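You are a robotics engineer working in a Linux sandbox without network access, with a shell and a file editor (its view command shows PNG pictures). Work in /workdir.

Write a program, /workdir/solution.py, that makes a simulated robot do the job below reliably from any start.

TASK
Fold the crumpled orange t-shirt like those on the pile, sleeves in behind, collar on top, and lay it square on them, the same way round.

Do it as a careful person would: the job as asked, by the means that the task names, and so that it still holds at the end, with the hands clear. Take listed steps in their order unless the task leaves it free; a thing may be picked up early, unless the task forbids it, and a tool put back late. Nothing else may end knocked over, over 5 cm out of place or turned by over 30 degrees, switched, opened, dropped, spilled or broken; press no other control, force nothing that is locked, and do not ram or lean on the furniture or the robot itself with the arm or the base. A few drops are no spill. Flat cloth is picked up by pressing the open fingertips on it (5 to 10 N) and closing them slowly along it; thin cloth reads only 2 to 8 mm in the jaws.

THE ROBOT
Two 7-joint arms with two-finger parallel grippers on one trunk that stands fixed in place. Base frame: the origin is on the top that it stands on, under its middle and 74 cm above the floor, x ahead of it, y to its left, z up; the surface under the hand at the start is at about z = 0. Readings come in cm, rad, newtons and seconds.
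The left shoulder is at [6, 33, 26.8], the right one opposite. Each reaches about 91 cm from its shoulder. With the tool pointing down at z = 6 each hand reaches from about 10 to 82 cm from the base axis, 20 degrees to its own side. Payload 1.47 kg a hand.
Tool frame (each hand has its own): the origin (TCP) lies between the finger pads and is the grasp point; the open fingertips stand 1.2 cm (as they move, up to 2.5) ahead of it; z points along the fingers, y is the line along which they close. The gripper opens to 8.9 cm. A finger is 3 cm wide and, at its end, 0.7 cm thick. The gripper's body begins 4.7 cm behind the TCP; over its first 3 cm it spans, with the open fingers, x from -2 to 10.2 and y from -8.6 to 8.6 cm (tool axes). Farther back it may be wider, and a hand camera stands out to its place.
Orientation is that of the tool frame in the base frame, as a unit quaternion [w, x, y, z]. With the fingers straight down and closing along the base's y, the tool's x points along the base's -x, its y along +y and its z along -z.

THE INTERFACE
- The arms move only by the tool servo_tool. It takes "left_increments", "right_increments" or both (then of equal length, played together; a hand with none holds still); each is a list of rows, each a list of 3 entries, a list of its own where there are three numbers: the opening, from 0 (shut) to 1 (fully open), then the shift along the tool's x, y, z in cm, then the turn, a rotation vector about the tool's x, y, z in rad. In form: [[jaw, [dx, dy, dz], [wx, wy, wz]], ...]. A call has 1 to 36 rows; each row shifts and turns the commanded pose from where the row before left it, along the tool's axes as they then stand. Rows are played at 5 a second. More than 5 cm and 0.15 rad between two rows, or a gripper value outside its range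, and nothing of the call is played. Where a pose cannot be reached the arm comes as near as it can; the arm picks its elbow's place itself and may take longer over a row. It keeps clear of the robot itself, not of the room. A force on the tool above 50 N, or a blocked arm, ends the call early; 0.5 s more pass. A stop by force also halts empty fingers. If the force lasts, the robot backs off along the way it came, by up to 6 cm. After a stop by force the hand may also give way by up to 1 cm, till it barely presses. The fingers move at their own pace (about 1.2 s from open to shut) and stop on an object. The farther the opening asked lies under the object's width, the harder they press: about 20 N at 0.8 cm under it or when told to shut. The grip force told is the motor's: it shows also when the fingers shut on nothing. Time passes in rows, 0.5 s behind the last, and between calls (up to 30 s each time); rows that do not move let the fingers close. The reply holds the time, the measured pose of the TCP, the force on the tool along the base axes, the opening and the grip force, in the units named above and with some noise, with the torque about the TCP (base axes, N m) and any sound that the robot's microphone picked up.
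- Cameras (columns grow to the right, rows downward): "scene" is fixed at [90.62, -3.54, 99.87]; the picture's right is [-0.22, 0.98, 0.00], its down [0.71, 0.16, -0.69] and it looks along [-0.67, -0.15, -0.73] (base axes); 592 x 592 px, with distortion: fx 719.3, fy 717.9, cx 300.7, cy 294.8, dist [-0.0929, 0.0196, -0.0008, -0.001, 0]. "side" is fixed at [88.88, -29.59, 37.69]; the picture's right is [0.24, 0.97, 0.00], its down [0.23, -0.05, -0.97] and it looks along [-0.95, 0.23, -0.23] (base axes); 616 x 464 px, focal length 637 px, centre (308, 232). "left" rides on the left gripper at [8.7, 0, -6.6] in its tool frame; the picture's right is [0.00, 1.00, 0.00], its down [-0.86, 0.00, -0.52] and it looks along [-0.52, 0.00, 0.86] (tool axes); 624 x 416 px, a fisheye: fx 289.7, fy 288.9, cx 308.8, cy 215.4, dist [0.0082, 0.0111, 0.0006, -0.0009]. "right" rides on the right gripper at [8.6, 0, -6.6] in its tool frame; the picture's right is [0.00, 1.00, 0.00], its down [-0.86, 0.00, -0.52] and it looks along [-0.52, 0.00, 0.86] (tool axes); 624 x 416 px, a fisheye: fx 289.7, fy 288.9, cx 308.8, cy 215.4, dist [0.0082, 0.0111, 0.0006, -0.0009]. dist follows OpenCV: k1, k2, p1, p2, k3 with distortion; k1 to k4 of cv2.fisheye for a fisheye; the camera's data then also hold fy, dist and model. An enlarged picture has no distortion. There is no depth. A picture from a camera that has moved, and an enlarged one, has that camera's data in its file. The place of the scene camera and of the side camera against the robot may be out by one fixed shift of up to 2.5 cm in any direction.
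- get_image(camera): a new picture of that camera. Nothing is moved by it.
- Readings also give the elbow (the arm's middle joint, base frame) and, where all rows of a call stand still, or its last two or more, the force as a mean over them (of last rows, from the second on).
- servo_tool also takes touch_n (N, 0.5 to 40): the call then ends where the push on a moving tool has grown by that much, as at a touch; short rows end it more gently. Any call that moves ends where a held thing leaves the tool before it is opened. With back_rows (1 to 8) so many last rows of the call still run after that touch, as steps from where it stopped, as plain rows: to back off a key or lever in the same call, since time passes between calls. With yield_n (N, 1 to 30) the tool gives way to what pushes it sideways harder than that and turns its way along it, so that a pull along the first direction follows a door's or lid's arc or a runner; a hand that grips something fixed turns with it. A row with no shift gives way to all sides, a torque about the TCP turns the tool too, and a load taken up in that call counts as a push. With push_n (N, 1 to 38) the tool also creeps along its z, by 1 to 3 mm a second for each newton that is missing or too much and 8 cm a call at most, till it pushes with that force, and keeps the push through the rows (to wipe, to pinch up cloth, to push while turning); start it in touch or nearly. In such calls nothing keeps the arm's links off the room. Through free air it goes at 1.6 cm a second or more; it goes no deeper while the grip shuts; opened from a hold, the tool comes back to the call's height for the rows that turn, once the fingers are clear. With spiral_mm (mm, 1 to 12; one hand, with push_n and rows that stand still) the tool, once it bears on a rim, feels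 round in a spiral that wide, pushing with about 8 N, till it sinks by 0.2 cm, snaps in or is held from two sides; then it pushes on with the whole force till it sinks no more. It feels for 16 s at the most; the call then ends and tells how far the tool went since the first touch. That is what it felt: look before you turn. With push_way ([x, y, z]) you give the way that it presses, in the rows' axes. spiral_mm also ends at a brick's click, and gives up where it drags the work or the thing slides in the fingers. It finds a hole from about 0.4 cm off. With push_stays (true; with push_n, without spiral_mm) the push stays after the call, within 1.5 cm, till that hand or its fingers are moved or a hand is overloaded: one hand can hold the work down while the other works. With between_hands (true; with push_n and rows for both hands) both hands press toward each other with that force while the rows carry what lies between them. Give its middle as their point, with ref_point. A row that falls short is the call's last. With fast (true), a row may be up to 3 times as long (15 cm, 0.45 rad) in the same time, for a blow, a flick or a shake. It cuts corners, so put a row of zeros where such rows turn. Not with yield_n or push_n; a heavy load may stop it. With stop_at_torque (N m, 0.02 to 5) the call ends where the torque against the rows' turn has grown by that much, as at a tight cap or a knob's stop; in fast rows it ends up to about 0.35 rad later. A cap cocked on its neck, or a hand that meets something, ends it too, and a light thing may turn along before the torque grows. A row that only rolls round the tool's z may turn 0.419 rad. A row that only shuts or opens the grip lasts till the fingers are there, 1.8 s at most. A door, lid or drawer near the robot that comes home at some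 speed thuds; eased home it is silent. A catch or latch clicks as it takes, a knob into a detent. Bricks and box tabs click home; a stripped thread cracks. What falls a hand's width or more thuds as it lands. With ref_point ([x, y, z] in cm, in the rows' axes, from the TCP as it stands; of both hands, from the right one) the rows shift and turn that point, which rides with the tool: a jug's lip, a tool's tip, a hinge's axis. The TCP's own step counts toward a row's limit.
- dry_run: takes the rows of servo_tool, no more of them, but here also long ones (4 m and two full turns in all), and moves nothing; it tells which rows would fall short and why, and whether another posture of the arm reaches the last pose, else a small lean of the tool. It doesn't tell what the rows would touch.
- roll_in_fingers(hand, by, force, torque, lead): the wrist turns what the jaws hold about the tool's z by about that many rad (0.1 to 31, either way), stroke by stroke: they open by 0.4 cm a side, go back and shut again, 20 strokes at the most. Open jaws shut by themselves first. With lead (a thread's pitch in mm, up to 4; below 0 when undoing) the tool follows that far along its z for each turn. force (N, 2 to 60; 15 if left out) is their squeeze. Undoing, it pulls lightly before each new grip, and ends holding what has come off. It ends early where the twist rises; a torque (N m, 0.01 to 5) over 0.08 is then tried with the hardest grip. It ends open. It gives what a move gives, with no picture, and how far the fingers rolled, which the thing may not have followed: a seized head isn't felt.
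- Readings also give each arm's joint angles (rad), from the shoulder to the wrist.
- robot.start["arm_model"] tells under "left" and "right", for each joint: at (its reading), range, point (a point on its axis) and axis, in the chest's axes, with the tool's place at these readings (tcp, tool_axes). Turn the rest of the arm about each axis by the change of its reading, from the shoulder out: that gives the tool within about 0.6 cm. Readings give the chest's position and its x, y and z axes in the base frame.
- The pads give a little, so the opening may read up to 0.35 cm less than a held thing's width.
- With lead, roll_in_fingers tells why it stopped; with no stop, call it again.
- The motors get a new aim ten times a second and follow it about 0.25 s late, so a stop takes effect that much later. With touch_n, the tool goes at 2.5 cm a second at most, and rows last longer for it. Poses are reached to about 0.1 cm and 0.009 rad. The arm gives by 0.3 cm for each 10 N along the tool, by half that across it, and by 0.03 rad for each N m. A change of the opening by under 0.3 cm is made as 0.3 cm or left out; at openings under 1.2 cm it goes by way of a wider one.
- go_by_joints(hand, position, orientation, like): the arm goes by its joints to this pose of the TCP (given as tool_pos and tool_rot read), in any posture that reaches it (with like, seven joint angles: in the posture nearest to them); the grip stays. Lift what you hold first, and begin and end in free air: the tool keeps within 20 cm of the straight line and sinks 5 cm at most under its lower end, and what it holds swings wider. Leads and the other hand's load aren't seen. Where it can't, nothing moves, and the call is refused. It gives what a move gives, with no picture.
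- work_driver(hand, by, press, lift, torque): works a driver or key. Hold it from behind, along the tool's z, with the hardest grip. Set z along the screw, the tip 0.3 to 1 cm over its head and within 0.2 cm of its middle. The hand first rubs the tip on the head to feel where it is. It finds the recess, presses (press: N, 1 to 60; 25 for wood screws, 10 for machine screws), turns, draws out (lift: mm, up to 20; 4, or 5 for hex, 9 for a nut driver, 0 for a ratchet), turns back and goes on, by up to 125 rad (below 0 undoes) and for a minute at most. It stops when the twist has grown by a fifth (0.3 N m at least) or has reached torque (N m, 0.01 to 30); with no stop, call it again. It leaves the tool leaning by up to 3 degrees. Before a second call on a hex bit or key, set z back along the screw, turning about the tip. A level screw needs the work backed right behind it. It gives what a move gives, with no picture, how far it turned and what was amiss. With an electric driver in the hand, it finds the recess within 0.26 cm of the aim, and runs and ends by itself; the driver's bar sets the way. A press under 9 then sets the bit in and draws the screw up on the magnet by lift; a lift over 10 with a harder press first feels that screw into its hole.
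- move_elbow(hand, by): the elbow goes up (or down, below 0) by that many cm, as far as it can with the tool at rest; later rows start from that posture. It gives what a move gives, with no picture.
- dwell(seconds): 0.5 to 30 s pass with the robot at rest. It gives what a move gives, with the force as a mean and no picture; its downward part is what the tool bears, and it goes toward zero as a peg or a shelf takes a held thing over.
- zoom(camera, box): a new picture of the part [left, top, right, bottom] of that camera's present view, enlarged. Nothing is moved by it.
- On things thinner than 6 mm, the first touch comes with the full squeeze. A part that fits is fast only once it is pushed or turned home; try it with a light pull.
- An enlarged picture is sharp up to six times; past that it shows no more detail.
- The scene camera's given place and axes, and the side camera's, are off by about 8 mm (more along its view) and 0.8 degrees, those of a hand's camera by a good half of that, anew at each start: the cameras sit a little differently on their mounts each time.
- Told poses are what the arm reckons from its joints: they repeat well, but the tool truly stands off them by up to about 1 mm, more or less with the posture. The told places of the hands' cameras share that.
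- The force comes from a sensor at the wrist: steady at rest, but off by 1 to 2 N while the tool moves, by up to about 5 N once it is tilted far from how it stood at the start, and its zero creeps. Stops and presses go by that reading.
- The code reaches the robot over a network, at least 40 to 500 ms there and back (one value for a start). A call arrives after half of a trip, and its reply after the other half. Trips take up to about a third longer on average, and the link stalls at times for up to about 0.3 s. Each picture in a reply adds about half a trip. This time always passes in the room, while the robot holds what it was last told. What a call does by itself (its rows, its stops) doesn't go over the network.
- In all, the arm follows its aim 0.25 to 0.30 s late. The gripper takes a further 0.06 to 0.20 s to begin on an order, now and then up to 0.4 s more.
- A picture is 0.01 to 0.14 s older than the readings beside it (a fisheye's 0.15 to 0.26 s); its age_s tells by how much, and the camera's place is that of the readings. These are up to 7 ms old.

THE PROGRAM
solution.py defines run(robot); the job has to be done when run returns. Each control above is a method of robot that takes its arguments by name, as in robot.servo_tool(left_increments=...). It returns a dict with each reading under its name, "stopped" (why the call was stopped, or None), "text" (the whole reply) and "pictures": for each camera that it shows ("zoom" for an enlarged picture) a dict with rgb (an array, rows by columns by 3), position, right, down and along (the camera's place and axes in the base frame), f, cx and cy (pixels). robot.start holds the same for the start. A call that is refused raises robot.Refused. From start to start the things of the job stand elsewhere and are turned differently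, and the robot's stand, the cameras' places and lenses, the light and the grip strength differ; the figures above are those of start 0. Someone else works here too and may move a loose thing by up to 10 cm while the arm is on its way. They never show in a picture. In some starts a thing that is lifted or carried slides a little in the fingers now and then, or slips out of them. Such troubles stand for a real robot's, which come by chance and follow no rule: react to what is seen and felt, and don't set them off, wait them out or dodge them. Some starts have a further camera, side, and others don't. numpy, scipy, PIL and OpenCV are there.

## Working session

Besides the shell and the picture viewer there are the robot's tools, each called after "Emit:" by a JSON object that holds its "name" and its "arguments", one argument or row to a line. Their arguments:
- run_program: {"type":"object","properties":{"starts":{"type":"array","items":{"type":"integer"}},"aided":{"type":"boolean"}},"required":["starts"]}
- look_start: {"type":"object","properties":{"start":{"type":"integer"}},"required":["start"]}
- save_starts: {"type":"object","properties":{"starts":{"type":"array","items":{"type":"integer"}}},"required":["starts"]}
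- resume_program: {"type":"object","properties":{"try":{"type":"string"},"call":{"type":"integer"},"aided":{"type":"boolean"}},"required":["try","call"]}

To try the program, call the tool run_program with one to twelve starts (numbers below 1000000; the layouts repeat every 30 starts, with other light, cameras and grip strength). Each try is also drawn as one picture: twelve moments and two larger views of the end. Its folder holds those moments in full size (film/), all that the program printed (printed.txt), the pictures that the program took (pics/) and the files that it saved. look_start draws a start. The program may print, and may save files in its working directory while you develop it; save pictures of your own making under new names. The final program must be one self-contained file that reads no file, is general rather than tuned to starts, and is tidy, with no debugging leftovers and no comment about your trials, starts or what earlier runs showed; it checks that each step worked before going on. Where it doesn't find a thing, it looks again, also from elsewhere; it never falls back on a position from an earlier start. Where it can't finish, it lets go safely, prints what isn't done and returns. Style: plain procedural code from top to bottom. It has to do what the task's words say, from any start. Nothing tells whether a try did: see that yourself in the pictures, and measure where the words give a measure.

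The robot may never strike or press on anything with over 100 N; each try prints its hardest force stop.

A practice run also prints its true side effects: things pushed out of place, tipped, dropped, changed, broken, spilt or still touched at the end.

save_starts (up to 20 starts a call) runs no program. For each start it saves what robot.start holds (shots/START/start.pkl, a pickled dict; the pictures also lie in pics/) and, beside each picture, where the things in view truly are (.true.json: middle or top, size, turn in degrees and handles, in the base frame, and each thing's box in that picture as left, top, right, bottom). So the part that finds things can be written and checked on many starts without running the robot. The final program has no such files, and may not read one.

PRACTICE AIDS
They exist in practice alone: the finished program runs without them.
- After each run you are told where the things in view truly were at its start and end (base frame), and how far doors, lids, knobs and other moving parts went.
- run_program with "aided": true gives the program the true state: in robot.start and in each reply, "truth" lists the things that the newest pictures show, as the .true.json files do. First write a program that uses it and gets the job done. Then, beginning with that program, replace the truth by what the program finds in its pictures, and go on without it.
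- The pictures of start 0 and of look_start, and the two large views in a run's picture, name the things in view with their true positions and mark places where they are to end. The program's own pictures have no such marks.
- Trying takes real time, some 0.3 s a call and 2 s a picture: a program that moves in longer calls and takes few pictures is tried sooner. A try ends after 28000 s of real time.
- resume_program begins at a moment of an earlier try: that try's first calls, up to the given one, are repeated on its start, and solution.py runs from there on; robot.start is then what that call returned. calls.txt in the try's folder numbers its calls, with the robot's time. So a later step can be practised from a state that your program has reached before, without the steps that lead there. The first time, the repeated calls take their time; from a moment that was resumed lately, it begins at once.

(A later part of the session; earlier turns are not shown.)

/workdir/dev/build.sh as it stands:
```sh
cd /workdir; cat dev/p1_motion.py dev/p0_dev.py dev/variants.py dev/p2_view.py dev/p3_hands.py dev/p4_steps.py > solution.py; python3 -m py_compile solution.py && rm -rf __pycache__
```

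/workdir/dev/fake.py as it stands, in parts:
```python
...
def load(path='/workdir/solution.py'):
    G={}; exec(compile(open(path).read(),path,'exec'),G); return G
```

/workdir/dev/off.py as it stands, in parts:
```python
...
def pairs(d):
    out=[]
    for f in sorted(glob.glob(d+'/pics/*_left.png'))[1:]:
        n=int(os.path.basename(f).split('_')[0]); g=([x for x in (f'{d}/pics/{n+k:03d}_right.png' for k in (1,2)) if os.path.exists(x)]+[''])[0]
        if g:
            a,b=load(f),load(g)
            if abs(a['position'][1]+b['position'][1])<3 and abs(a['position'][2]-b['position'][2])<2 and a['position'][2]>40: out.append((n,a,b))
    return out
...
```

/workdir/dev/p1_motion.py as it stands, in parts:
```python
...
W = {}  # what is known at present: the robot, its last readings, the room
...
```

```bash
cd /workdir; sed -n 1,330p dev/p4_steps.py
```

```text
SIDE_FOLDS = np.array([8.6, 10.2])  # how far from the middle the sides are folded, at the hem and at the collar
COLLAR_HALF = 24.1  # from the collar to where the strip is folded in half
ASIDE = np.array([(30.0, 38), (30, -38), (5, -58), (5, 58)])  # further places to look at
STEPS = 50  # at the most; each is a look at the shirt and the handling that follows from it


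def begin(robot):
    """Notes the robot's state and turns the hands toward the table, well back from anything ahead."""
    W.update(robot=robot, now=robot.start, walls=[-18, 200], things=np.array([[200, 0, 0, 1.0]]))
    W.update(stage="open", shirt=None, held=[], missed=[], turned=None, lifts=0, hangs=0, hem_holds=0)
    W.update(home=None, slid_out=False)
    W["jaw"] = {hand: min(1.0, robot.start[hand + "_finger_gap"] / FULL_OPENING) for hand in HANDS}
    learn_arms(robot.start)
    move({"left": changed(pose_of("left"), xy=(36, 16), z=33, jaw=1),
          "right": changed(pose_of("right"), xy=(36, min(-22, pose_of("right")[1])), z=33, jaw=1)}, step=9, fast=True)
    move({hand: changed(pose_of(hand), yaw=LOOK[hand][3]) for hand in HANDS}, step=14, turn=24, fast=True)


def note_things(pile, clutter):
    """Keeps the pile and the clutter in mind, as obstacles and as the bounds of the room for folding."""
    W["pile"], W["clutter"] = pile, clutter
    stack = [np.r_[pile["middle"] + a * pile["along"] + b * normal(pile["along"]), 0, pile["top"]]
             for a in (-8, 0, 8) for b in (-7, 0, 7)]
    W["things"] = np.array(stack + [np.r_[place, z, 3.5] for place in clutter for z in (4, 11)])
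    y, radius = W["things"][:, 1], W["things"][:, 3] + 0.5 + 0.3 * W["things"][:, 2]
    W["span"] = (y + radius)[y < 0].max(initial=-45), (y - radius)[y > 0].min(initial=45)


def survey():
    """Finds the end of the table, the clutter and the pile. False if there is no pile to be seen."""
    views = [top_view(picture, 0.5) for picture in look()]
    W["end"], W["board"] = find_table_end(views)
    W["walls"] = [-200, W["end"]] if W["board"] else [-18, 200]
    log("end", W["end"], W["board"])  #DEV
    cloth = np.any([orange(view) & seen for view, seen in views], 0) & (PLACES[..., 0] < W["end"] - 1)
    places = sorted((PLACES[part].mean(0) for part in blobs(cloth, 40)), key=lambda place: -abs(place[1]))
    for place in places + list(ASIDE):
        pile = look_at_pile(place)
        if pile and np.linalg.norm(pile["middle"] - place) > 9:
            pile = look_at_pile(pile["middle"])
        if pile:
            note_things(dict(pile, **pile["rough"], top=pile["top"] + 1), find_clutter(views))
            return True
        go_look()
    return False


def look_for_shirt():
    """The shirt as it lies on the table, or None. Unless it was taken to the pile, it is sought to the sides too."""
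    views = [top_view(picture, 0.5) for picture in look()]
    if pile_has_moved(views):
        log("PILE MOVED?")  #DEV
        pile = look_at_pile(W["pile"]["middle"])
        go_look()
        if pile:
            note_things(dict(W["pile"], **pile["rough"]), W["clutter"])
    cloth = find_cloth(views)
    dev_look(views, cloth)  #DEV
    for place in ASIDE:
        if cloth is None and W["stage"] != "on pile":
            pictures = look_down_on(place)
            cloth = pictures and find_cloth([top_view(picture, 0.5) for picture in pictures], 70)
            go_look()
    return cloth


def middle_for(width):
    """The y nearest to the robot's middle at which something that wide lies clear of the pile and the clutter."""
    low, high = W["span"][0] + width / 2, W["span"][1] - width / 2
    return min(max(0, low), high) if W["pile"]["middle"][1] > 0 else max(min(0, high), low)


def out_of_bounds(place):
    """How far a place lies past where the fingers can press on the table."""
    return max(0.0, place[0] - W["end"] + (3.0 if W["board"] else 1.0))


def draw_out(spots, height=0.3):
    """Lifts the shirt by one of the spots (cost, place, way) so that it hangs free, and lays it out lengthwise."""
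    log("OP draw_out")  #DEV
    x, low, high = min(W["end"] - 15, 37), max(W["span"][0] + 6, -38), min(W["span"][1] - 5, 17)
    tries = []
    for cost, place, way in spots:
        for hand, start, end in (("right", high, low), ("left", low + 10, high)):
            for k, turn in enumerate((0, 45, -45, 90)):
                grip = dict(grip_round(place, heading(bearing(way) + turn), 5), height=height)
                stations = [[*(place + 4 * unit([x - place[0], 0])), 12 + 5 * height, 0, 0, 0], [x, start, 56, 0, 0, 0],
                            [x - 1, (start + end) / 2, 28, 0, 0, 0], [x - 2, end, 2, 0, 0, 0]]
                tries.append((cost + 0.2 * k + 2 * (hand == "left"), {hand: grip}, {hand: stations}))
    chosen = best_plan(tries)
    if chosen:
        if pinch(chosen) and carry(chosen, 0, 2) and carry(chosen, 2):
            W.update(held=[pose_of(hand)[:2] for hand in chosen["grips"]], lifts=W["lifts"] + 1, hangs=0)
        let_go(dict.fromkeys(chosen["grips"], (0, 0)))
    return chosen is not None


def level_stations(path, width, turn=0.0):
    """Stations for two level hands `width` apart, whose middle follows a path of (x, y, z, turn, wanted lean x)."""
    return {hand: [[*((x, y) + SIDE[hand] * width / 2 * heading(90 + angle)), z, turn + angle, lean, 0]
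                   for x, y, z, angle, lean in path] for hand in HANDS}


def lifting_try(cost, grips, top, onward=()):
    """A try at lifting the cloth by two grips, which turn about their middle till they are level at the top.

    The grips are also to suit the path that is to follow from there."""
    left, right = (grips[hand]["end"] for hand in HANDS)
    turn, width = (90 - bearing(left - right) + 180) % 360 - 180, 0.96 * np.linalg.norm(left - right) - 1
    path = [(*((left + right) / 2 * (1 - share) + share * np.array(top[:2])), height * top[2], (turned - 1) * turn, 0)
            for share, turned, height in ((0.12, 0.08, 0.25), (0.55, 0.55, 0.65))]
    path.append((*top, 0, -15 if top[0] > 30 else 15))
    return cost + max(abs(turn) - 100, 0) / 8, grips, level_stations(path + list(onward), width, turn)


def hang_up(chosen):
    """Lifts the cloth and draws the hands apart until it is taut. Gives their distance, or None without a hold."""
    if not (pinch(chosen) and carry(chosen, 0, 3)):
        let_go(dict.fromkeys(HANDS, (0, 0)))
        return None
    step = np.array([0, (54 - pose_of("left")[1] + pose_of("right")[1]) / 2, 0, 0, 0, 0, 0])
    if not W["slipped"] and step[1] > 0:
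        move({hand: pose_of(hand) + SIDE[hand] * step for hand in HANDS}, step=0.5, touch_n=2.5)
    log("stretched", pose_of("left")[1] - pose_of("right")[1], truth_now())  #DEV
    return pose_of("left")[1] - pose_of("right")[1]


def lay_down(routes, wipe=(0, 0), **pace):
    move(routes, **pace)
    W["held"] = [pose_of(hand)[:2] for hand in HANDS]
    let_go(dict.fromkeys(HANDS, wipe))


def lay_short(width):
    """Lays down what hangs between the hands so that its lower part lies flat, and all of it within reach."""
    y = middle_for(width + 4)
    near = max(16, 6 + np.sqrt(max(20 ** 2 - max(33 - abs(y) - width / 2, 0) ** 2, 0)))
    far = min(W["end"] - 4.5, near + 33)
    path = [(far, y, 35, 0, -15), (near + 3, y, 38 - far + near, 0, 0), (near, y, 2, 0, 10)]
    lay_down(plan_on(level_stations(path, width - 1.2))["routes"])


def from_last_hold(corners):
    """How far each corner lies from where the hands let go last."""
    held = np.linspace(W["held"][0], W["held"][-1], 30)
    return [np.linalg.norm(held - tip, axis=1).min() for tip, _, _ in corners]


def hang_by_corners(corners):
    """Hangs the shirt by a corner that was held last and the one that hung lowest, and lays it down again.

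    After a hold by the hem it takes both far corners instead, so that the hem hangs free and unfolds."""
    log("OP corners")  #DEV
    away, tries = from_last_hold(corners), []
    fresh = [np.linalg.norm(tip - W["held"], axis=1).min() > 7.5 for tip, _, _ in corners]
    for i, (a, a_inward, a_share) in enumerate(corners):
        for k, (b, b_inward, b_share) in enumerate(corners):
            apart, (near, far) = np.linalg.norm(a - b), sorted((away[i], away[k]))
            worth = (near / 2 if W["hem_holds"] else far - near / 2) + 0.35 * apart - 40 * (a_share + b_share)
            top = (min(W["end"] - 6, 46), middle_for(apart + 4), 47)
            for turn in (0, 45, -45) if apart > 18 and (fresh[i] or fresh[k]) else ():
                way = heading(bearing(a - b) + 90 + turn)
                grips = {"left": grip_round(a + 2.6 * a_inward, way, 4.5), "right": grip_round(b + 2.6 * b_inward, way, 4.5)}
                tries.append(lifting_try(abs(turn) / 60 - worth, grips, top))
    chosen = best_plan(tries)
    width = chosen and hang_up(chosen)
    if width:
        lay_short(width)
    W["hangs"] += 1
    return chosen is not None


def hem_grips(cloth, left, right):
    """Ways to pinch a hem just inside its two corners, square to it or aslant, as (cost, grips)."""
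    along, grips = way_into(cloth, left, right), {}
    for hand, corner in zip(HANDS, (left, right)):
        out = SIDE[hand] * unit(left - right)
        inside = corner + 4 * along - 4 * out
        place = inside + (min(edge_along(cloth["depth"], inside, out), 6) - 1.9) * out
        edge = place - min(edge_along(cloth["depth"], place, -along), 7) * along
        farther = out_of_bounds(edge + 0.5 * along) / max(-along[0], 0.2)
        if value_at(cloth["depth"], [inside])[0] < 0.3 or farther > 3.5:
            return []
        grips[hand] = grip_at(edge, along, 3.4, 0, 0.5 + farther)
    inward = np.sign(normal(along) @ (right - left))
    return [(slant / 30, {hand: swivelled(grips[hand], SIDE[hand] * inward * slant) for hand in HANDS})
            for slant in (0, 30, 55)]


def collar_side():
    """The sign of x toward which the flat shirt's collar has to lie: it is turned over on its way to the pile."""
    return -np.sign(W["pile"]["along"][0])


def long_path():
    """The path of the hem's middle that lays the whole shirt out, with its collar to that side."""
    y, far = middle_for(SLEEVE_SPAN), min(W["end"] + (-3.3 if W["board"] else 4), 56)
    if collar_side() > 0:
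        top, hem = np.array([far, y]), np.array([9.7, 0.3 * y])
    else:
        hem = np.array([np.clip(W["end"] - 6.5, 49, 56), y])
        top = np.array([max(hem[0] - 45, 7), y])
    angle = bearing(collar_side() * (top - hem))
    return [(*top, 45, angle, -15 * collar_side()), (*(0.36 * top + 0.64 * hem), 16.5, angle, 0), (*hem, 2, angle, 0)]


def print_shows():
    """Whether the hands' cameras see white on the shirt's chest, which lies on the table already."""
    left, right = (pose_of(hand)[:2] for hand in HANDS)
    along = collar_side() * normal(unit(right - left))
    chest = {"middle": (left + right) / 2 + 15.5 * along, "along": along, "width": 14, "length": 12}
    cells, areas = (beyond_box(chest, PLACES) < 0) & (PLACES[..., 0] < W["end"] - 1.2), []
    for hand in HANDS:
        view, seen = top_view(take_picture(hand), 0.5)
        keep("face", show(view * seen[..., None])[100:350, 175:465])  #DEV
        white = (view[..., 2] > 0.6 * view[..., 0]) & (view[..., 0] > 0.55)
        areas.append((white & seen & cells).sum() * CELL ** 2)
    log("face", areas, truth_now())  #DEV
    return max(areas) > 4


def sideways_path(sign, turn):
    """The path that turns the hem and puts it down toward +y or -y, with the shirt beside it."""
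    x, y = min(W["end"] - (7 if W["board"] else 4), 49) - 16, 4 * sign - 2
    return [(x + 4, 0, 40, 0, 0), (x + 2, y - 7 * sign, 47, turn / 2, 0), (x, y - 13 * sign, 40, turn, 0),
            (x, y - 12 * sign, 14, turn, 0), (x, y, 2, turn, 0)]


def turn_about(width, side):
    """Puts the hem down sideways, so that the hands can change corners. False if there is no room for that.

    `side` is the sign of x toward which the shirt lay from its hem when it was gripped, as the hands stand now."""
    plans = [dict(plan_on(level_stations(sideways_path(sign, -90 * sign * side), width - 1.2)), sign=sign) for sign in (1, -1)]
    chosen = min(plans, key=lambda each: each["cost"] - 0.5 * each["sign"])
    if chosen["room"] > 0.3:
        log("OP turn about")  #DEV
        lay_down(chosen["routes"])
        out, ahead = unit(W["held"][1] - W["held"][0]), np.array([0, chosen["sign"]])
        W["turned"] = (W["held"][1] + 2 * out + ahead, W["held"][0] - 2 * out + ahead)
    return chosen["room"] > 0.3


def lying_side(grips):
    """The sign of x toward which the cloth lies from two grips on its hem, once they are turned level."""
    return np.sign(grips["left"]["way"] @ normal(grips["right"]["end"] - grips["left"]["end"]))


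def hang_by_hem(cloth, pairs):
    """Hangs the shirt by its hem, at one of the pairs (cost, left corner, right corner), and lays it out on its front.

    Where that would bring the print on top, it is put down for the hands to change corners instead."""
    log("OP hem", len(pairs))  #DEV
    path, tries = long_path(), []
    top = (min(path[0][0], W["end"] - 1), path[0][1], 50)
    front_up, back_up = cloth["print"] > 60, cloth["print"] < 6 and cloth["area"] > 1250
    for cost, left, right in pairs:
        for more, grips in hem_grips(cloth, left, right):
            side = lying_side(grips)
            if front_up if side == collar_side() else back_up:
                tries += [lifting_try(cost + more + 4, grips, (36, 0, 50), sideways_path(sign, -90 * sign * side)[1:3])
                          for sign in (1, -1)]
            else:
                tries.append(lifting_try(cost + more, grips, top, path[1:]))
    chosen = best_plan(tries)
    width = chosen and hang_up(chosen)
    if width and (W["slipped"] or abs(width - 32) > 3.5):
        lay_short(width)
        W["hem_holds"] = 0
    elif width:
        W.update(hem_holds=W["hem_holds"] + 1, hangs=0)
        side = lying_side(chosen["grips"])
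        if not ((front_up if side == collar_side() else back_up) and turn_about(width, side)):
            routes = plan_on(level_stations(path, width - 0.6))["routes"]
            move({hand: routes[hand][:2] for hand in HANDS}, step=4)
            if not (print_shows() and turn_about(width, side)):
                lay_down({hand: routes[hand][2:] for hand in HANDS}, step=3)
    return chosen is not None


def open_further(cloth, corners, hems):
    """Takes the next step toward a shirt that lies flat on its front."""
    turned, W["turned"] = W["turned"], None
    if turned and hang_by_hem(cloth, [(0, *turned)]):
        return
    if hems:
        _, a, b = hems[0]
        laid_well = np.linalg.norm(a - b) > 30.5 and W["hem_holds"] < (4 if cloth["print"] > 60 else 3)
        if (laid_well or not W["hem_holds"]) and hang_by_hem(cloth, [(0, a, b), (0, b, a)]):
            return
    corners = [corner for corner in corners if not out_of_bounds(corner[0] + 2 * corner[1])]
    drawn = box_of(cloth["mask"])["length"] > (44 if W["lifts"] < 2 else 32)
    if not (W["held"] and drawn and W["hangs"] < 5 and hang_by_corners(corners)):
        away = (from_last_hold(corners) if W["held"]
                else [3 * np.linalg.norm(tip - cloth["middle"]) for tip, _, _ in corners])
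        spots = [(24 * share - far, tip + 3.2 * inward, inward) for (tip, inward, share), far in zip(corners, away)]
        deepest = PLACES.reshape(-1, 2)[np.argmax(cloth["depth"])]
        twisted = drawn and W["lifts"] % 2 and W["lifts"] > 2
        draw_out(spots + [(-10 if twisted else 10, deepest, np.array([1.0, 0]))])
    W["hem_holds"] = 0


def fold(holds, line, way):
    """Folds the cloth over a line, given by a place on it and the way across it. False if no hold has room for that."""
    tries = []
    for grips in holds:
        stations = {}
        for hand, grip in grips.items():
            reach = (line - grip["end"]) @ way
            stations[hand] = [[*(grip["end"] + ahead * reach * way), 1.2 + up * reach, 0, *(12.5 * ahead * way)]
                              for ahead, up in ((0.25, 0.55), (0.9, 0.8), (1.6, 0.55))]
            stations[hand].append([*(grip["end"] + (2 * reach - 0.8) * way), 2, 0, *(25 * way)])
        tries.append((0, grips, stations))
    chosen = best_plan(tries)
    if chosen:
        if pinch(chosen):
            carry(chosen, 0, step=3)
        let_go(dict.fromkeys(HANDS, 2.5 * way))
    return chosen is not None


def fold_side(cloth, shirt, sign, at_hem, at_collar):
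    """Folds one side in with its sleeve, over a line that lies so far from the middle at the hem and at the collar."""
    along, across = shirt["along"], sign * normal(shirt["along"])
    points = PLACES[cloth["mask"]]
    tip = points[np.argmax(points @ (across + 0.1 * along))]
    sleeve = tip - 4 * across - 0.8 * along
    sleeve = sleeve + edge_along(cloth["depth"], sleeve, across) * across
    hem = shirt["hem"] + (shirt["half"] - 4) * across + 4 * along
```

```bash
cd /workdir; sed -n 330,641p dev/p4_steps.py
```

```text
    hem = shirt["hem"] + (shirt["half"] - 4) * across + 4 * along
    hem = hem - (edge_along(cloth["depth"], hem, -along) - 2.0) * along
    hem = hem + edge_along(cloth["depth"], hem, across) * across
    grips = grip_at(sleeve, -across, 2.6), grip_at(hem, -across, 2.0)
    holds = [dict(zip(hands, grips)) for hands in (HANDS[::sign], HANDS[::-sign])]
    line = unit(shirt["length"] * along + (at_collar - at_hem) * across)
    return fold(holds, shirt["hem"] + at_hem * across, -sign * normal(line))


def first_fold(cloth, shirt):
    """How far from the middle the left side's fold runs at the hem and at the collar; None unless it is neat."""
    across, along = normal(shirt["along"]), shirt["along"]
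    shirt["hem"] = shirt["hem"] + (extent(cloth, shirt["hem"], along) - shirt["length"]) * along
    shirt["hem"] = shirt["hem"] - (np.median(side_edges(cloth, shirt, -1, BODY_ROWS)) - shirt["half"]) * across
    rows = np.arange(3, shirt["length"] - 5, 2)
    edges = side_edges(cloth, shirt, 1, rows)
    line = np.polyfit(rows, edges, 1)
    ends = np.polyval(line, [0, shirt["length"]])
    log("  first fold", ends.round(1), edges.round(1).tolist(), side_edges(cloth, shirt, -1, BODY_ROWS).round(1).tolist())  #DEV
    straight = np.abs(np.polyval(line, rows) - edges).max() < 1.8
    return ends if straight and np.abs(ends - SIDE_FOLDS - 0.4).max() < 3.5 else None


def middle_across(cloth, place, way):
    """The middle between the cloth's edges, level with a place."""
    left, right = (edge_along(cloth["depth"], place, sign * normal(way)) for sign in (1, -1))
    return place + (left - right) / 2 * normal(way)


def side_tries(cloth, middle, way, path, cost):
    """Tries at gripping both edges of a strip level with a place, and taking them along a path.

    Each row of the path holds x, y and z, and the hands' lean along the way."""
    signs = {hand: SIDE[hand] * np.sign(way[0]) for hand in HANDS}
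    outs = {hand: signs[hand] * normal(way) for hand in HANDS}
    edges = {hand: middle + edge_along(cloth["depth"], middle, outs[hand]) * outs[hand] for hand in HANDS}
    half = np.linalg.norm(edges["left"] - edges["right"]) / 2 - 1.6
    cost, tries = cost + 5 * max(out_of_bounds(edge) for edge in edges.values()), []
    for slants, outward in (((0, 0), 15), ((0, 0), 10), ((25, 0), 15), ((0, 25), 15), ((25, 25), 15), ((25, 25), 10)):
        grips = {hand: scoop_at(edges[hand], -outs[hand], 2.8, 0.3, signs[hand] * slant)
                 for hand, slant in zip(HANDS, slants)}
        stations = {hand: [[*((x, y) + half * out), z, 0, *(outward * out + forward * way)] for x, y, z, forward in path]
                    for hand, out in outs.items()}
        tries.append((cost + sum(slants) / 12.5 + (15 - outward) / 3, grips, stations))
    return tries


def fold_in_half(cloth, strip):
    """Folds the strip's hem half onto its collar half. False if there is no room for that."""
    way, tries = strip["along"], []
    crease = middle_across(cloth, strip["middle"] + (strip["length"] / 2 - COLLAR_HALF) * way, way)
    shoulders = middle_across(cloth, crease + 15 * way, way)
    to_hem = min(edge_along(cloth["depth"], crease + k * normal(way), -way) for k in (6, -6))
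    for spare in (2.2, 3, 4, 5.5, 7):
        reach = to_hem - spare
        start = middle_across(cloth, crease - reach * way, way)
        end = crease + (reach - 3) * unit(shoulders - crease)
        path = [(*(start + ahead * (end - start)), up * reach + z, forward)
                for ahead, up, z, forward in ((0.12, 0.55, 1, 15), (0.45, 0.8, 1, 35), (0.8, 0.55, 2, 45), (1, 0, 3.5, 48))]
        tries += side_tries(cloth, start, way, path, spare)
    chosen = best_plan(tries)
    if chosen:
        log("  half", [chosen["routes"][hand][2:, 3:6].round().tolist() for hand in HANDS])  #DEV
        if pinch(chosen) and carry(chosen, 0, 2, step=3):
            carry(chosen, 2, step=3)
        out = unit((pose_of("left") - pose_of("right"))[:2])
        slope = max(abs(tool_turn(hand).apply([0, 1, 0])[2]) for hand in HANDS)
        let_go({hand: 0.3 * SIDE[hand] * out for hand in HANDS}, RELEASE * FULL_OPENING / 2 * slope)
    return chosen is not None


def crease_tries(cloth, start, way, path):
    """Tries at gripping a packet's crease near both its ends, and taking it along a path.

    Each row of the path holds x, y and z, the turn of the way, and the hands' lean along it."""
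    tries = []
    for cost, slant, steepest in ((0, 0, 22), (1, 0, 12), (2, 20, 22), (3, 20, 12), (5, 40, 12)):
        grips, stations = {}, {}
        for hand in HANDS:
            sign = SIDE[hand] * np.sign(way[0])
            out, inside = sign * normal(way), start + 2 * way
            inside = inside + (edge_along(cloth["depth"], inside, out) - 2.6) * out
            edge = inside - edge_along(cloth["depth"], inside, -way) * way
            grips[hand] = scoop_at(edge, way, 3.4, 1.0, -sign * slant, steepest)
            half, stations[hand] = (grips[hand]["end"] - start) @ out, []
            for k, (x, y, z, turn, forward) in enumerate(path):
                aside, ahead = heading(bearing(out) + turn), heading(bearing(way) + turn)
                stations[hand].append([*((x, y) + half * aside), z, turn + min(k / 2, 1) * sign * slant,
                                       *(15 * aside + forward * ahead)])
        tries.append((cost, grips, stations))
    return tries


def put_on_pile(cloth, packet):
    """Lifts the folded shirt by its crease and lays it on the pile, collar first and front up. False without room."""
    pile = W["pile"]
    way, onward, level = packet["along"], -pile["along"], pile["top"]
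    free = packet["length"] - 2.8
    start = middle_across(cloth, packet["middle"] + (packet["length"] / 2 - free) * way, way)
    turn = (bearing(onward) - bearing(way) + 180) % 360 - 180
    end = pile["middle"] + (packet["length"] / 2 - 2.4) * onward
    over, high = end - (free + 1.2) * onward, level + free + 6
    log("  free %.1f of %.1f" % (free, packet["length"]), "turn", turn)  #DEV
    path = [(*(start + 0.2 * free * way), 0.55 * free + 1, 0, 0), (*(start + 0.75 * free * way), free + 1, 0, 10),
            (*(start + 0.9 * free * way), high, 0, 10), (max(over[0], 28), (start[1] + over[1]) / 2, high, turn / 2, 10),
            (*over, high - 2, turn, 10), (*over, level + free + 1.5, turn, 15),
            (*(end - 0.8 * free * onward), level + 0.82 * free + 1.5, turn, 25),
            (*(end - 0.35 * free * onward), level + 0.45 * free + 2.5, turn, 45), (*end, level + 4, turn, 52)]
    chosen = best_plan(crease_tries(cloth, start, way, path))
    if chosen is None:
        return False
    log("  place", [chosen["routes"][hand][[2, 3, 6, -1], 3:6].round().tolist() for hand in HANDS])  #DEV
    held = pinch(chosen)
    if held and all(carry(chosen, *legs, step=3.5) and not W["slipped"] for legs in ((0, 3), (3, 5))):
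        if carry(chosen, 5, step=2.5):
            move({hand: raised(pose_of(hand), -2.5) for hand in HANDS}, step=0.5, touch_n=2)
    elif held:
        move({hand: chosen["routes"][hand][6:2:-1] for hand in HANDS}, step=3)
    let_go(dict.fromkeys(HANDS, 2.5 * onward), 1.0)
    return True


def push_pile(goal, axis):
    """Pushes the pile by its lowest shirt, with two open fingers, till it stands level with a goal and square to it."""
    pile = W["pile"]
    hand, other = HANDS if pile["middle"][1] > 0 else HANDS[::-1]
    way = max((heading(bearing(goal["along"]) + turn) for turn in (0, 90, 180, 270)),
              key=lambda each: each[axis] * (goal["middle"] - pile["middle"])[axis])
    shift = (goal["middle"] - pile["middle"]) @ way * way
    if shift @ way < 1.5:
        return True
    touch = pile["middle"] - (1.7 + pile["length" if abs(way @ pile["along"]) > 0.7 else "width"] / 2) * way
    touch[1] += 1.5 * SIDE[hand] * (axis == 0)  # leaves the wrist more room beside its own shoulder
    options, tilt = [], np.zeros((1, 7, 7))
    tilt[0, 1:, 4:6] = 4 * way
    for yaw in bearing(way) % 180 + np.array([-180, 0, 180, 360]):
        down = np.r_[touch - 2.5 * way, 0.3, yaw, -12 * way, 0.9]
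        clear = changed(down, xy=touch + shift - 2 * way)
        route = [changed((pose_of(hand) + down) / 2, z=28), raised(down, 14), down, changed(down, xy=touch),
                 changed(down, xy=touch + shift), clear, raised(clear, 13)]
        options.append((route, np.concatenate([leeway(FREE, LEANING, *[FIXED] * 4, LEANING), tilt]),
                        abs(yaw - pose_of(hand)[3]) / 200))
    note_things(dict(pile, top=-9), W["clutter"])
    chosen = choose({hand: options, other: aside_routes(other, 7)})
    log("  plan slide %.1f" % chosen["room"], chosen["explain"], chosen["routes"][hand][2].round())  #DEV
    routes = chosen["routes"]
    pushed = chosen["room"] > 0 and move({each: routes[each][:2] for each in HANDS}, step=9, turn=18, fast=True)
    if pushed:
        move({hand: raised(routes[hand][2], 6)})
        move({hand: raised(routes[hand][2], -2)}, step=0.5, touch_n=3)
        height = pose_of(hand)[2] + 0.4
        pushed = height < 1.2 and move({hand: [changed(pose, z=height) for pose in routes[hand][2:5]]}, step=1.2)
        move({hand: pose_of(hand) + routes[hand][5:] - routes[hand][4]})
    note_things(dict(pile, middle=pile["middle"] + pushed * shift), W["clutter"])
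    return pushed


def slide_pile(place, axes):
    """Slides the pile to a place, along one of the base's axes and then the other. Gives its last measure, or None."""
    seen = None
    for axis in axes:
        for _ in range(3):
            pushed = push_pile(dict(W["home"], middle=place), axis)
            seen = look_at_pile(W["pile"]["middle"])
            if seen:
                note_things(dict(W["pile"], **{key: seen[key] for key in ("middle", "along")}), W["clutter"])
            if pushed:
                break
    return seen


def fetch_pile():
    """Measures the pile anew, and slides it out if only one arm reaches it where it stands. False if it isn't seen."""
    pile = look_at_pile(W["pile"]["middle"])
    if pile and (abs(pile["middle"][1]) > 46 or pile["middle"][0] < 24):
        note_things(pile, W["clutter"])
        W.update(home=W["home"] or pile, slid_out=True)
        x, y = pile["middle"]
        pile = slide_pile(np.array([max(x, min(31, W["end"] - 25)), np.clip(y, -33, 33)]), (0, 1))
    if pile:
        note_things(pile, W["clutter"])
    return pile is not None


def return_pile():
    """Slides the pile back to where it stood, clear of the arm's foot. Gives its last measure, or None."""
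    x, y = W["home"]["middle"]
    W["slid_out"] = False
    return slide_pile(np.array([x, np.sign(y) * max(abs(y), min(abs(y) + 2.5, 55))]), (1, 0))


def put_away():
    """Lays the folded shirt on the pile. False if that can't be done from where they lie."""
    if not fetch_pile():
        return False
    cloth = find_cloth([top_view(picture, 1.2) for picture in look()])
    return cloth is not None and put_on_pile(cloth, box_of(cloth["mask"], W["shirt"]["along"]))


def is_square(seen, pile):
    """Whether the pile, seen with the shirt on it, still is a rectangle of its size with nothing sticking out."""
    seen and log("  square? growth %.1f %.1f fill %.2f out %.1f" % (seen["length"] - pile["length"], seen["width"] - pile["width"], seen["fill"], sticks_out(seen["mask"], seen)))  #DEV
    return (seen is not None and seen["length"] < pile["length"] + 3 and seen["width"] < pile["width"] + 2.7
            and seen["fill"] > 0.85 and sticks_out(seen["mask"], seen) < 1.5)


def lies_neatly(seen, pile):
    """Whether the shirt lies square on the pile and the same way round, with its whole print showing in the middle."""
    if not is_square(seen, pile):
        return False
    axes = np.array([pile["along"], normal(pile["along"])])
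    growth = np.array([seen["length"] - pile["length"], seen["width"] - pile["width"]])
    edges = np.abs(axes @ (seen["middle"] - pile["middle"])) + growth / 2
    mark = axes @ (seen["mark"] - pile["mark"])
    log("  neat? edges", edges.round(1), "mark", mark.round(1), "rise %.1f turn %.0f" % (seen["top"] - pile["top"], np.degrees(np.arccos(min(1, seen["rough"]["along"] @ pile["rough"]["along"])))))  #DEV
    return (edges.max() < 2.4 and -0.5 < mark[0] < 5 and abs(mark[1]) < 2.3
            and seen["rough"]["along"] @ pile["rough"]["along"] > 0.98)


def check_pile(steps_left):
    """Looks at the shirt on the pile, and takes it off again unless it lies there neatly. True if it does."""
    pile = W["pile"]
    seen = look_at_pile(pile["middle"])
    if seen and seen["top"] < pile["top"] + 1:
        W["stage"] = "open"
        return False
    neat = lies_neatly(seen, pile)
    if W["slid_out"]:
        neat = is_square(return_pile(), pile) and neat
    if not neat and steps_left > 11:
        go_look()
        middle, along = W["pile"]["middle"], W["pile"]["along"]
        draw_out([(k, middle + (5 - 4 * k) * along, along) for k in range(3)], pile["top"] + 2)
    return neat


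def is_packet(cloth, box):
    log("  packet? out %.1f" % sticks_out(cloth["mask"], box))  #DEV
    return (18.6 < box["width"] < 23 and 20.8 < box["length"] < 26 and box["fill"] > 0.86
            and sticks_out(cloth["mask"], box) < 1.4)


def is_strip(box, shirt):
    return 18.2 < box["width"] < 24.4 and -2.5 < box["length"] - shirt["length"] < 4 and box["fill"] > 0.82


def fold_further(cloth):
    """Checks what the last step of folding has left, and takes the next one, or that one again where the grip missed.

    False if the shirt doesn't lie as it should."""
    stage, shirt = W["stage"], W["shirt"]
    box = box_of(cloth["mask"], shirt["along"])
    if stage in ("halved", "on pile") and is_packet(cloth, box):
        W["stage"] = "on pile"
        return put_away()
    if stage in ("both sides", "halved") and is_strip(box, shirt):
        W["stage"] = "halved"
        return fold_in_half(cloth, box)
    ends = first_fold(cloth, shirt) if stage in ("one side", "both sides") and box["width"] > 26 else None
    W["stage"] = "both sides"
    return ends is not None and fold_side(cloth, shirt, -1, *(SIDE_FOLDS + np.clip(SIDE_FOLDS + 0.4 - ends, -1, 1)))


def next_step(cloth):
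    """Takes the next step toward a folded shirt on the pile. A fold that went wrong is opened and begun again."""
    may_fold = len(W["missed"]) < 5
    if may_fold and W["stage"] != "open" and fold_further(cloth):
        return
    W["stage"] = "open"
    if W["slid_out"]:
        return_pile()
        return
    corners = find_corners(cloth)
    hems = find_hems(cloth, corners)
    shirt = measure_flat(cloth, *hems[0][1:]) if may_fold and hems and cloth["print"] < 6 else None
    if shirt and shirt["along"][0] * collar_side() > 0.93 and fold_side(cloth, shirt, 1, *SIDE_FOLDS):
        W.update(stage="one side", shirt=shirt, held=[], lifts=0, hangs=0, hem_holds=0)
    else:
        open_further(cloth, corners, hems)


def fold_and_stack():
    """Works on the shirt step by step. Gives what is not done, or None."""
    for steps_left in range(STEPS, 0, -1):
        cloth = look_for_shirt()
        if W["stage"] == P.get("stop"): return  #DEV
        if cloth:
            next_step(cloth)
        elif W["stage"] != "on pile":
            return "the shirt is nowhere to be seen"
        elif check_pile(steps_left):
            return None
        elif steps_left <= 11 and W["stage"] == "on pile":
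            return "the shirt lies on the pile, but not neatly"
    return "the shirt is not folded and on the pile"


def run(robot):
    try:
        if dev_setup(robot): return dev_resume()  #DEV
        robot = Counting(robot)  #DEV
        begin(robot)
        undone = fold_and_stack() if survey() else "the pile of folded shirts was not found"
        if W["slid_out"]:
            return_pile()
    except robot.Refused as refusal:
        undone = "the robot refused a call (%s)" % refusal
        let_go(dict.fromkeys(HANDS, (0, 0)))
    go_look()
    if W["home"] and np.linalg.norm(W["pile"]["middle"] - W["home"]["middle"]) > 4.5:
        print("Not done: the pile is not back in its place.")
    print("Not done: %s." % undone if undone else "The shirt lies folded on the pile.")
```

```bash
cd /workdir; cat > dev/names.py <<'E'
import ast, sys, builtins, re
src=open(sys.argv[1]).read()
tree=ast.parse(src)
top=set(dir(builtins))
defs=[]
for n in tree.body:
    if isinstance(n,(ast.FunctionDef,ast.ClassDef)): top.add(n.name); defs.append(n.name)
    elif isinstance(n,(ast.Import,ast.ImportFrom)):
        for a in n.names: top.add((a.asname or a.name).split('.')[0]); defs.append((a.asname or a.name).split('.')[0])
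    else:
        for m in ast.walk(n):
            if isinstance(m,ast.Name) and isinstance(m.ctx,ast.Store): top.add(m.id); defs.append(m.id)
used=set()
for n in tree.body:
    if isinstance(n,ast.FunctionDef):
        loc=set()
        for m in ast.walk(n):
            if isinstance(m,ast.Name) and isinstance(m.ctx,ast.Store): loc.add(m.id)
            if isinstance(m,ast.arg): loc.add(m.arg)
            if isinstance(m,ast.ExceptHandler) and m.name: loc.add(m.name)
            if isinstance(m,(ast.Import,)):
                for a in m.names: loc.add(a.asname or a.name)
        loads=set(m.id for m in ast.walk(n) if isinstance(m,ast.Name) and isinstance(m.ctx,ast.Load))
        for x in loads-loc-top: print("undefined",n.name,x)
        for x in loc-loads-{'_'}: print("unused local",n.name,x)
        for x in loc&set(defs): print("shadows",n.name,x)
for m in ast.walk(tree):
    if isinstance(m,ast.Name) and isinstance(m.ctx,ast.Load): used.add(m.id)
print("unused:",[d for d in defs if d not in used])
print("W keys:", sorted(set(re.findall(r'W\["([a-z_ ]+)"\]',src))))
E
sh dev/build.sh; python3 dev/names.py solution.py; cat dev/fake.py | head -80; cat dev/synth.py
```

```text
shadows pose_of across
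undefined dev_setup RESUME
shadows top_view z
shadows box_of along
shadows find_hems along
shadows side_edges sign
shadows side_edges across
shadows measure_flat sign
shadows measure_flat across
shadows measure_pile along
shadows note_things z
shadows level_stations z
shadows hem_grips along
shadows print_shows along
shadows sideways_path sign
shadows turn_about sign
shadows hang_by_hem sign
shadows fold_side sign
shadows fold_side across
shadows fold_side along
shadows first_fold across
shadows first_fold along
shadows middle_across sign
shadows side_tries z
shadows fold_in_half z
shadows crease_tries sign
shadows crease_tries z
shadows check_pile along
unused: ['snap', 'dev_end', 'SHIRT_LENGTH', 'run']
W keys: ['arm', 'board', 'clutter', 'end', 'explain', 'hangs', 'held', 'hem_holds', 'home', 'jaw', 'kept', 'lifts', 'missed', 'now', 'pile', 'robot', 'shirt', 'sid', 'slid_out', 'slipped', 'snaps', 'span', 'stage', 'things', 'truth', 'turned', 'walls']
"""Kinematic stand-in for the robot, to shake out errors before a real try."""
import pickle, sys, json, os, numpy as np
from scipy.spatial.transform import Rotation as Rot
class Fake:
    class Refused(Exception): pass
    def __init__(s,G,sid):
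        s.G=G; s.start=pickle.load(open(f'/workdir/shots/{sid}/start.pkl','rb'))
        s.start['truth']=json.load(open(f'/workdir/shots/{sid}/pics/000_scene.true.json'))['things']; s.now=dict(s.start); s.pics=None
    def servo_tool(s,**k):
        G=s.G; n=dict(s.now)
        if 'touch_n' in k and 'left_increments' in k and 'right_increments' in k:
            n_=int(np.clip(31.9-(G['pose_of']('left')[1]-G['pose_of']('right')[1]),2,5)); k={a:(b[:n_] if a.endswith('ments') else b) for a,b in k.items()}
        for h in G['HANDS']:
            rows=k.get(h+'_increments')
            if not rows: continue
            assert len(rows)<=36
            if 'push_n' in k and all(np.linalg.norm(x[1])<1e-6 for x in rows):
                n[h+'_tool_pos']=list(np.array(n[h+'_tool_pos'])-[0,0,0.75])
            p=np.array(n[h+'_tool_pos'],float); r=Rot.from_quat(np.roll(n[h+'_tool_rot'],-1)); path=[]
            for j,d,w in rows:
                f=3 if k.get('fast') else 1
                assert np.linalg.norm(d)<=5*f and np.linalg.norm(w)<=0.15*f+1e-9 and 0<=j<=1,(d,w,j)
                p=p+r.apply(d); r=r*Rot.from_rotvec(w)
                up=r.apply([0,0,-1]); lean=up[:2]/max(np.hypot(*up[:2]),1e-9)*np.degrees(np.arccos(np.clip(up[2],-1,1)))
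                a=Rot.from_rotvec(np.radians([lean[1],-lean[0],0])).apply(r.apply([0,1,0]))
                path.append(np.r_[p+r.apply([0,0,2.45]),np.degrees(np.arctan2(-a[0],a[1])),lean,j])
            q,miss=G['follow'](h,np.array(n[h+'_joint angles']),np.array(path)[None])
            s.worst=max(getattr(s,'worst',0),miss.max()); s.q6=min(getattr(s,'q6',9),q[0,:,5].min()); s.sw=max(getattr(s,'sw',0),abs(q[0,:,2]).max()); n[h+'_joint angles']=q[0,-1].tolist(); n[h+'_tool_pos']=p.tolist(); n[h+'_tool_rot']=np.roll(r.as_quat(),1).tolist(); n[h+'_finger_gap']=max(0.35,8.88*j); T=len(rows)*0.2+0.7
        n['time']+=T; n['text']=''; n['stopped']='touch' if 'touch_n' in k else None; s.now=n; return n
    def go_by_joints(s,hand,position,orientation,like):
        G=s.G; n=dict(s.now); q,_=G['follow'](hand,np.array(like,float),np.tile(G['LOOK'][hand],(1,4,1))); n[hand+'_joint angles']=q[0,-1].tolist(); n[hand+'_tool_pos']=position; n[hand+'_tool_rot']=orientation; s.now=n; return n
    def dwell(s,seconds): return s.now
    def get_image(s,camera):
        return dict(s.now,pictures=s.pics or s.start['pictures'],truth=s.start['truth'])
def load(path='/workdir/solution.py'):
    G={}; exec(compile(open(path).read(),path,'exec'),G); return G
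import sys,os,time,numpy as np,cv2
sys.path.insert(0,'/workdir/dev'); import fake
os.makedirs('/tmp/f',exist_ok=True); os.chdir('/tmp/f')
LAY={'A32':(0,50.8,False,(30.7,32.1),None),'A42':(13,50.8,False,(30.7,42.1),None),'B53':(5,53.7,True,(4.3,-57.1),(17.5,26.75)),'B58':(4,58.3,True,(9.3,-52.1),(22.7,30.5)),'B63':(6,63.6,True,(14.3,-57.1),(28.5,25.5)),'B63b':(19,63.6,True,(14.3,-52.1),(28.7,31.7))}
def layout(sid):
    s=sid%30; return 'B53' if s in(5,12) else 'B58' if s in (4,11,17,22) else 'B63' if s in (6,9,18,19,20,25) else 'A42' if s in (13,14,15,16,24,26,29) else 'A32'
def setup(name,quiet=False):
    G=fake.load(); W=G['W']; sid,end,board,pile,bk=LAY[name]
    G['log']=(lambda *a: print('     ',*a) if (str(a[0]).startswith(('  plan','  back','  pile','  fi','OP','  rolls')) and not quiet and not (str(a[0]).startswith(('  back','  plan rel','  plan carry')) and float(a[0].split()[-1])>1.5)) else None); G["keep"]=lambda *a:None; W["kept"]=0; G['truth_now']=lambda:''
    r=fake.Fake(G,sid); G['begin'](r); W['end']=end; W['board']=board; W['walls']=[-200,end] if board else [-18,200]; W['step']=0
    cl=np.mgrid[bk[0]+3:47:6j,bk[1]+3:41:3j].reshape(2,-1).T if bk else np.zeros((0,2))
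    G['note_things']({'middle':np.array(pile),'along':np.array([1.,0])*(1 if board else -1),'width':20.8,'length':23,'top':4.1},cl)
    G['P'].update(eval(os.environ.get('PP','{}')))
    G['go_look'](); return G,W,r
def cloth(G,poly):
    v=np.ones(G['MAP_SHAPE']+(3,),np.float32)
    cv2.fillPoly(v,[np.round((np.array(poly)-G['MAP_FROM'])/G['CELL'])[:,::-1].astype(np.int32)],(1,.48,.25))
    return G['find_cloth']([(v,np.ones(G['MAP_SHAPE'],bool))]*2)
H=[(16.4,1),(16.4,27.3),(19.5,26.2),(24.3,34.7),(15.2,41),(5.9,45.2)]
def shape(G,origin,along,left,right,v0=1):
    side=lambda f:H if not f else [(9.9,v0),(10.5,43),(5.9,45.2)]
    pts=side(left)+[(0,43.9)]+[(-u,v) for u,v in side(right)[::-1]]
    return cloth(G,np.array(origin)+np.array(pts)@np.array([G['normal'](along),along],float))
if __name__=='__main__':
  for name in sys.argv[2:] or LAY:
    G,W,r=setup(name); print(name,W['span']); what=sys.argv[1]
    def t(label,f):
        t0=time.time(); a=W['now']['time']; r.worst=0; r.q6=9; r.sw=0; ok=f(); G['go_look'](); print('  ',label,ok,W['stage'],'cpu %.1f sim %.1f miss %.1f q6 %.2f q3 %.1f'%(time.time()-t0,W['now']['time']-a,r.worst,r.q6,r.sw))
    path=G['long_path'](); al=G['collar_side']()*G['heading'](path[2][3]); o=np.array(path[2][:2])-3.0*al
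    print('  hem',o.round(1),'along',al.round(2))
    G['look_at_pile']=lambda p:None
    if 'f' in what:
        for k,c in enumerate((shape(G,o,al,0,0),shape(G,o,al,1,0),shape(G,o,al,1,1))): t('fold%d'%k,lambda:G['next_step'](c))
    if 'h' in what:
        for sl in (0,3):
            c=shape(G,o+sl*al,al,1,1); t('half%d'%sl,lambda:G['fold_in_half'](c,G['box_of'](c['mask'],al)))
    if 'p' in what:
        home=W['pile']; goal=G['place_in_reach'](W['pile']); print(goal)
        if goal is not None:
            if 's' in what: t('out',lambda:G['slide_pile'](dict(home,middle=goal),(0,1))); print(W['pile']['middle'])
            else: G['note_things'](dict(home,middle=goal),W['clutter'])
        W['hem half']=19.0
        for sl in (-2,2):
            c=shape(G,o+sl*al,al,1,1,20.2); t('place%d'%sl,lambda:G['put_on_pile'](c,G['box_of'](c['mask'],al)))
        if 'k' in what:
            p=W['pile']; n=np.sign(p['along'][0])*G['normal'](p['along'])
            t('tuck',lambda:G['tuck_in']({h:{'by':2,'out':G['SIDE'][h]*n,'at':p['middle']+5*p['along']+10.3*G['SIDE'][h]*n} for h in G['HANDS']},4.1))
        if goal is not None and 's' in what: t('back',lambda:G['slide_pile'](home,(1,0))); print(W['pile']['middle'])
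        if 'o' in what:
            pile=W['pile']; t('off',lambda:G['draw_out']([(k, pile["middle"] + (5 - 4 * k) * pile["along"], pile["along"]) for k in range(3)], pile["top"] + 2))
    def hem(c,show):
        G['print_shows']=lambda:show; W['stage']='open'; W['hem_holds']=0
        k=G['find_corners'](c); return G['open_further'](c,k,G['find_hems'](c,k))
    if 'r' in what: t('relay',lambda:hem(shape(G,o,al,0,0),False))
    if 't' in what:
        y=G['middle_for'](54); e=min(W['end']-3,50)
        T=cloth(G,[(e,y-16.5),(e,y+16.5),(27,y+16.5),(23,y+26),(18,y+16),(18,y-16),(23,y-26),(27,y-16.5)])
        t('T',lambda:hem(T,False))
        for c0 in (T,shape(G,o,al,0,0)):
            c0=dict(c0,area=1200)
            t('turn',lambda:hem(c0,True))
            if not W['turned']: print('NO TURN'); continue
            a,b=W['turned']; s=np.sign(a[1]+b[1])
            c=cloth(G,[a,b,b+[0,-22*s],a+[0,-22*s]]); t('repick',lambda:hem(c,False))
```

```bash
cd /workdir; cat dev/replay.py | head -40; ls runs | tail -30; ls runs/030_start8/pics | head -20; ls runs/030_start8 | head -60 | tr '\n' ' '
```

```text
"""Runs the choice of step on LOOK pictures of earlier tries, with the stand-in robot."""
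import sys,glob,numpy as np,time
sys.path.insert(0,'/workdir/dev'); import off,synth
for d in sorted(glob.glob(f'/workdir/runs/{sys.argv[1]}*')):
    sid=int(d.split('start')[-1].split('_')[0]); name='B53' if sid%30 in(5,12) else 'B58' if sid%30 in (4,11,17,22) else 'B63' if sid%30 in (6,9,18,19,20,25) else 'A42' if sid%30 in (13,14,15,16,24,26,29) else 'A32'
    for n,a,b in off.pairs(d):
        G,W,r=synth.setup(name,quiet=len(sys.argv)<3); G['P']['steps']=1
        if n<9 and name[0]=='A':
            p=G['measure_pile']([a,b],np.array([30,32])); print('pile',p and {k:np.round(v,2).tolist() for k,v in p.items() if k!='rough'})
        G['take_picture']=lambda h:{'left':a,'right':b}[h]; G['begin']=lambda r:None; G['survey']=lambda:True
        used=[]
        for f in ('draw_out','hang_by_corners','hang_by_side','fold_second_side'):
            def wrap(f,g):
                def w(*x):
                    t=time.time(); o=g(*x); used.append('%s:%s %.1fs'%(f,o,time.time()-t)); return o
                return w
            G[f]=wrap(f,G[f])
        G['run'](r); print(sid,n,used)
029_start31
029_start33
029_start34
029_start36
029_start44
029_start5
030_start0
030_start12
030_start13
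030_start15
030_start17
030_start2
030_start3
030_start4
030_start6
030_start7
030_start8
030_start9
031_start15
032_start15
033_start15
034_start15
035_start15
036_start15
037_start15
038_start15
039_start15
040_start15
041_start15
042_start15
000_left.json
000_left.png
000_right.json
000_right.png
000_scene.json
000_scene.png
000_side.json
000_side.png
007_left.json
007_left.png
008_right.json
008_right.png
011_left.json
011_left.png
015_left.json
015_left.png
017_left.json
017_left.png
018_right.json
018_right.png
calls.txt film film.png log.txt pics printed.txt solution.py state02.pkl state03.pkl state04.pkl state05.pkl state06.pkl state07.pkl state08.pkl state09.pkl state10.pkl state11.pkl state12.pkl v01_pile.png v02_open.png v03_open.png v04_open.png v05_open.png v06_open.png v07_open.png v08_open.png v09_open.png v10_open.png v11_open.png v12_open.png 
```

```bash
cd /workdir; cat dev/off.py; cat > dev/moved.py <<'E'
import sys,glob,pickle,numpy as np
sys.path.insert(0,'/workdir/dev'); import off,fake
G=fake.load(); W=G['W']
for d in sorted(glob.glob('/workdir/runs/030_*')):
    st=sorted(glob.glob(d+'/state*.pkl'))
    W.update(pickle.load(open(st[0],'rb')))
    out=[]
    for n,a,b in off.pairs(d):
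        if abs(a['position'][2]-b['position'][2])>1 or a['position'][2]<45: continue
        views=[G['top_view'](p,0.5) for p in (a,b)]
        rim=np.abs(G['beyond_box'](W['pile'],G['PLACES'])+1.8)<0.6
        bare=np.all([~G['orange'](v)|~s for v,s in views],0)&np.any([s for _,s in views],0)
        out.append('%.2f'%((rim&bare).sum()/rim.sum()))
    print(d[-8:],W['pile']['middle'].round(1),' '.join(out))
E
python3 dev/moved.py
```

```text
"""Offline look at the LOOK pictures of earlier tries."""
import sys,glob,json,cv2,numpy as np,time,os
sys.path.insert(0,'/workdir/dev')
from cam import load
def lib(*parts):
    G={}
    for p in parts or ('p1_motion','p2_view'): exec(compile(open(f'/workdir/dev/{p}.py').read(),p,'exec'),G)
    return G
def pairs(d):
    out=[]
    for f in sorted(glob.glob(d+'/pics/*_left.png'))[1:]:
        n=int(os.path.basename(f).split('_')[0]); g=([x for x in (f'{d}/pics/{n+k:03d}_right.png' for k in (1,2)) if os.path.exists(x)]+[''])[0]
        if g:
            a,b=load(f),load(g)
            if abs(a['position'][1]+b['position'][1])<3 and abs(a['position'][2]-b['position'][2])<2 and a['position'][2]>40: out.append((n,a,b))
    return out
def pile(G,sid):
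    t=json.load(open('/workdir/dev/piles.json'))[str(sid%30)] or [9,-55,-89]
    return {'middle':np.array(t[:2]),'along':np.array([-1.,0])*np.sign(t[1]),'width':21.5,'length':24.4,'top':4.1}
def draw(G,views,cloth,sides,corners=(),text=''):
    im=np.clip(np.minimum(views[0][0],9)*0.5+views[1][0]*0.5,0,1.3)*190
    im=np.ascontiguousarray(im.astype(np.uint8)[:,:,::-1])
    px=lambda p:tuple(int(round(v)) for v in ((np.asarray(p)-G['MAP_FROM'])/G['CELL'])[::-1])
    if cloth:
        for p in cloth['outline'][::2]: im[px(p)[1],px(p)[0]]=(0,255,255)
    for s,c in zip(sides[:1],((255,0,0),(0,160,0))):
        for p in s['places']: cv2.circle(im,px(p),1,c,-1)
    for t,i,_ in corners: cv2.line(im,px(t),px(t+3*i),(0,255,0),1)
    im=im[100:350,165:455].copy()
    for i,l in enumerate(text.split('\n')): cv2.putText(im,l,(3,12+13*i),0,0.42,(200,0,0),1)
    return im
def sheet(ims,cols=6):
    while len(ims)%cols: ims.append(ims[0]*0)
    cv2.imwrite('/workdir/dev/a.png',np.vstack([np.hstack(ims[i:i+cols]) for i in range(0,len(ims),cols)]))
if __name__=='__main__':
    G=lib(); W=G['W']; ims=[]
    for d in sorted(glob.glob(f'/workdir/runs/{sys.argv[1]}*'),key=lambda d:int(d.split('start')[-1].split('_')[0])):
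        sid=int(d.split('start')[-1].split('_')[0]); W['pile']=pile(G,sid)
        for i,(n,a,b) in enumerate(pairs(d)):
            t0=time.time(); views=[G['top_view'](p,0.5) for p in (a,b)]
            if i==0:
                W['end'],W['board']=G['find_table_end'](views); print(sid,W['end'],W['board']); continue
            c=G['find_cloth'](views); s=G['match_sides'](c); k=G['find_corners'](c)
            ims.append(draw(G,views,c,s,k,'%d/%d a%d p%d c%.2f\n%s'%(sid,n,c['area'],c['print'],s[0]['cost'],s[0]['misses'].round(1))))
    print(time.time()-t0); sheet(ims)
0_start0 [30.4 31. ] 0.01 0.00 0.00 0.00 0.00 0.00 0.01 0.01 0.00 0.00 0.00 0.00 0.00 0.00
_start12 [  4.5 -56.9] 0.22 0.22 0.20 0.19 0.21 0.18 0.20 0.20 0.20 0.19 0.20 0.78
_start13 [30.7 41.4] 0.14 0.13 0.13 0.14 0.17 0.14 0.15 0.09 0.14 0.14 0.14 0.14
_start15 [30.5 41.5] 0.01 0.00 0.00 0.00 0.01 0.01 0.01 0.01 0.01 0.00 0.01
_start17 [  9.3 -50.9] 0.39 0.41 0.39 0.40 0.38 0.40 0.40 0.41 0.40 0.39 0.99
0_start2 [30.7 32. ] 0.00 0.00 0.00 0.00 0.00 0.00 0.00 0.00 0.00 0.00 0.00 0.00
0_start3 [31.1 31.4] 0.00 0.00 0.00 0.00 0.00 0.00 0.00 0.00 0.00 0.00 0.00
0_start4 [  9.3 -50.8] 0.50 0.52 0.50 0.53 0.52 0.51 0.50 0.51 0.50 0.51 0.95
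0_start6 [ 13.6 -56.5] 0.42 0.40 0.41 0.41 0.40 0.42 0.41 0.41 0.40 0.94
0_start7 [30.3 31.8] 0.03 0.03 0.03 0.01 0.03 0.02 0.03 0.03 0.02 0.03 0.03 0.03 0.02
0_start8 [30.2 31.5] 0.03 0.03 0.02 0.03 0.04 0.03 0.03 0.03 0.03 0.03 0.03 0.03
0_start9 [ 13.7 -55.7] 0.48 0.49 0.49 0.48 0.48 0.49 0.47 0.48 0.41 0.49 0.49 0.94
```

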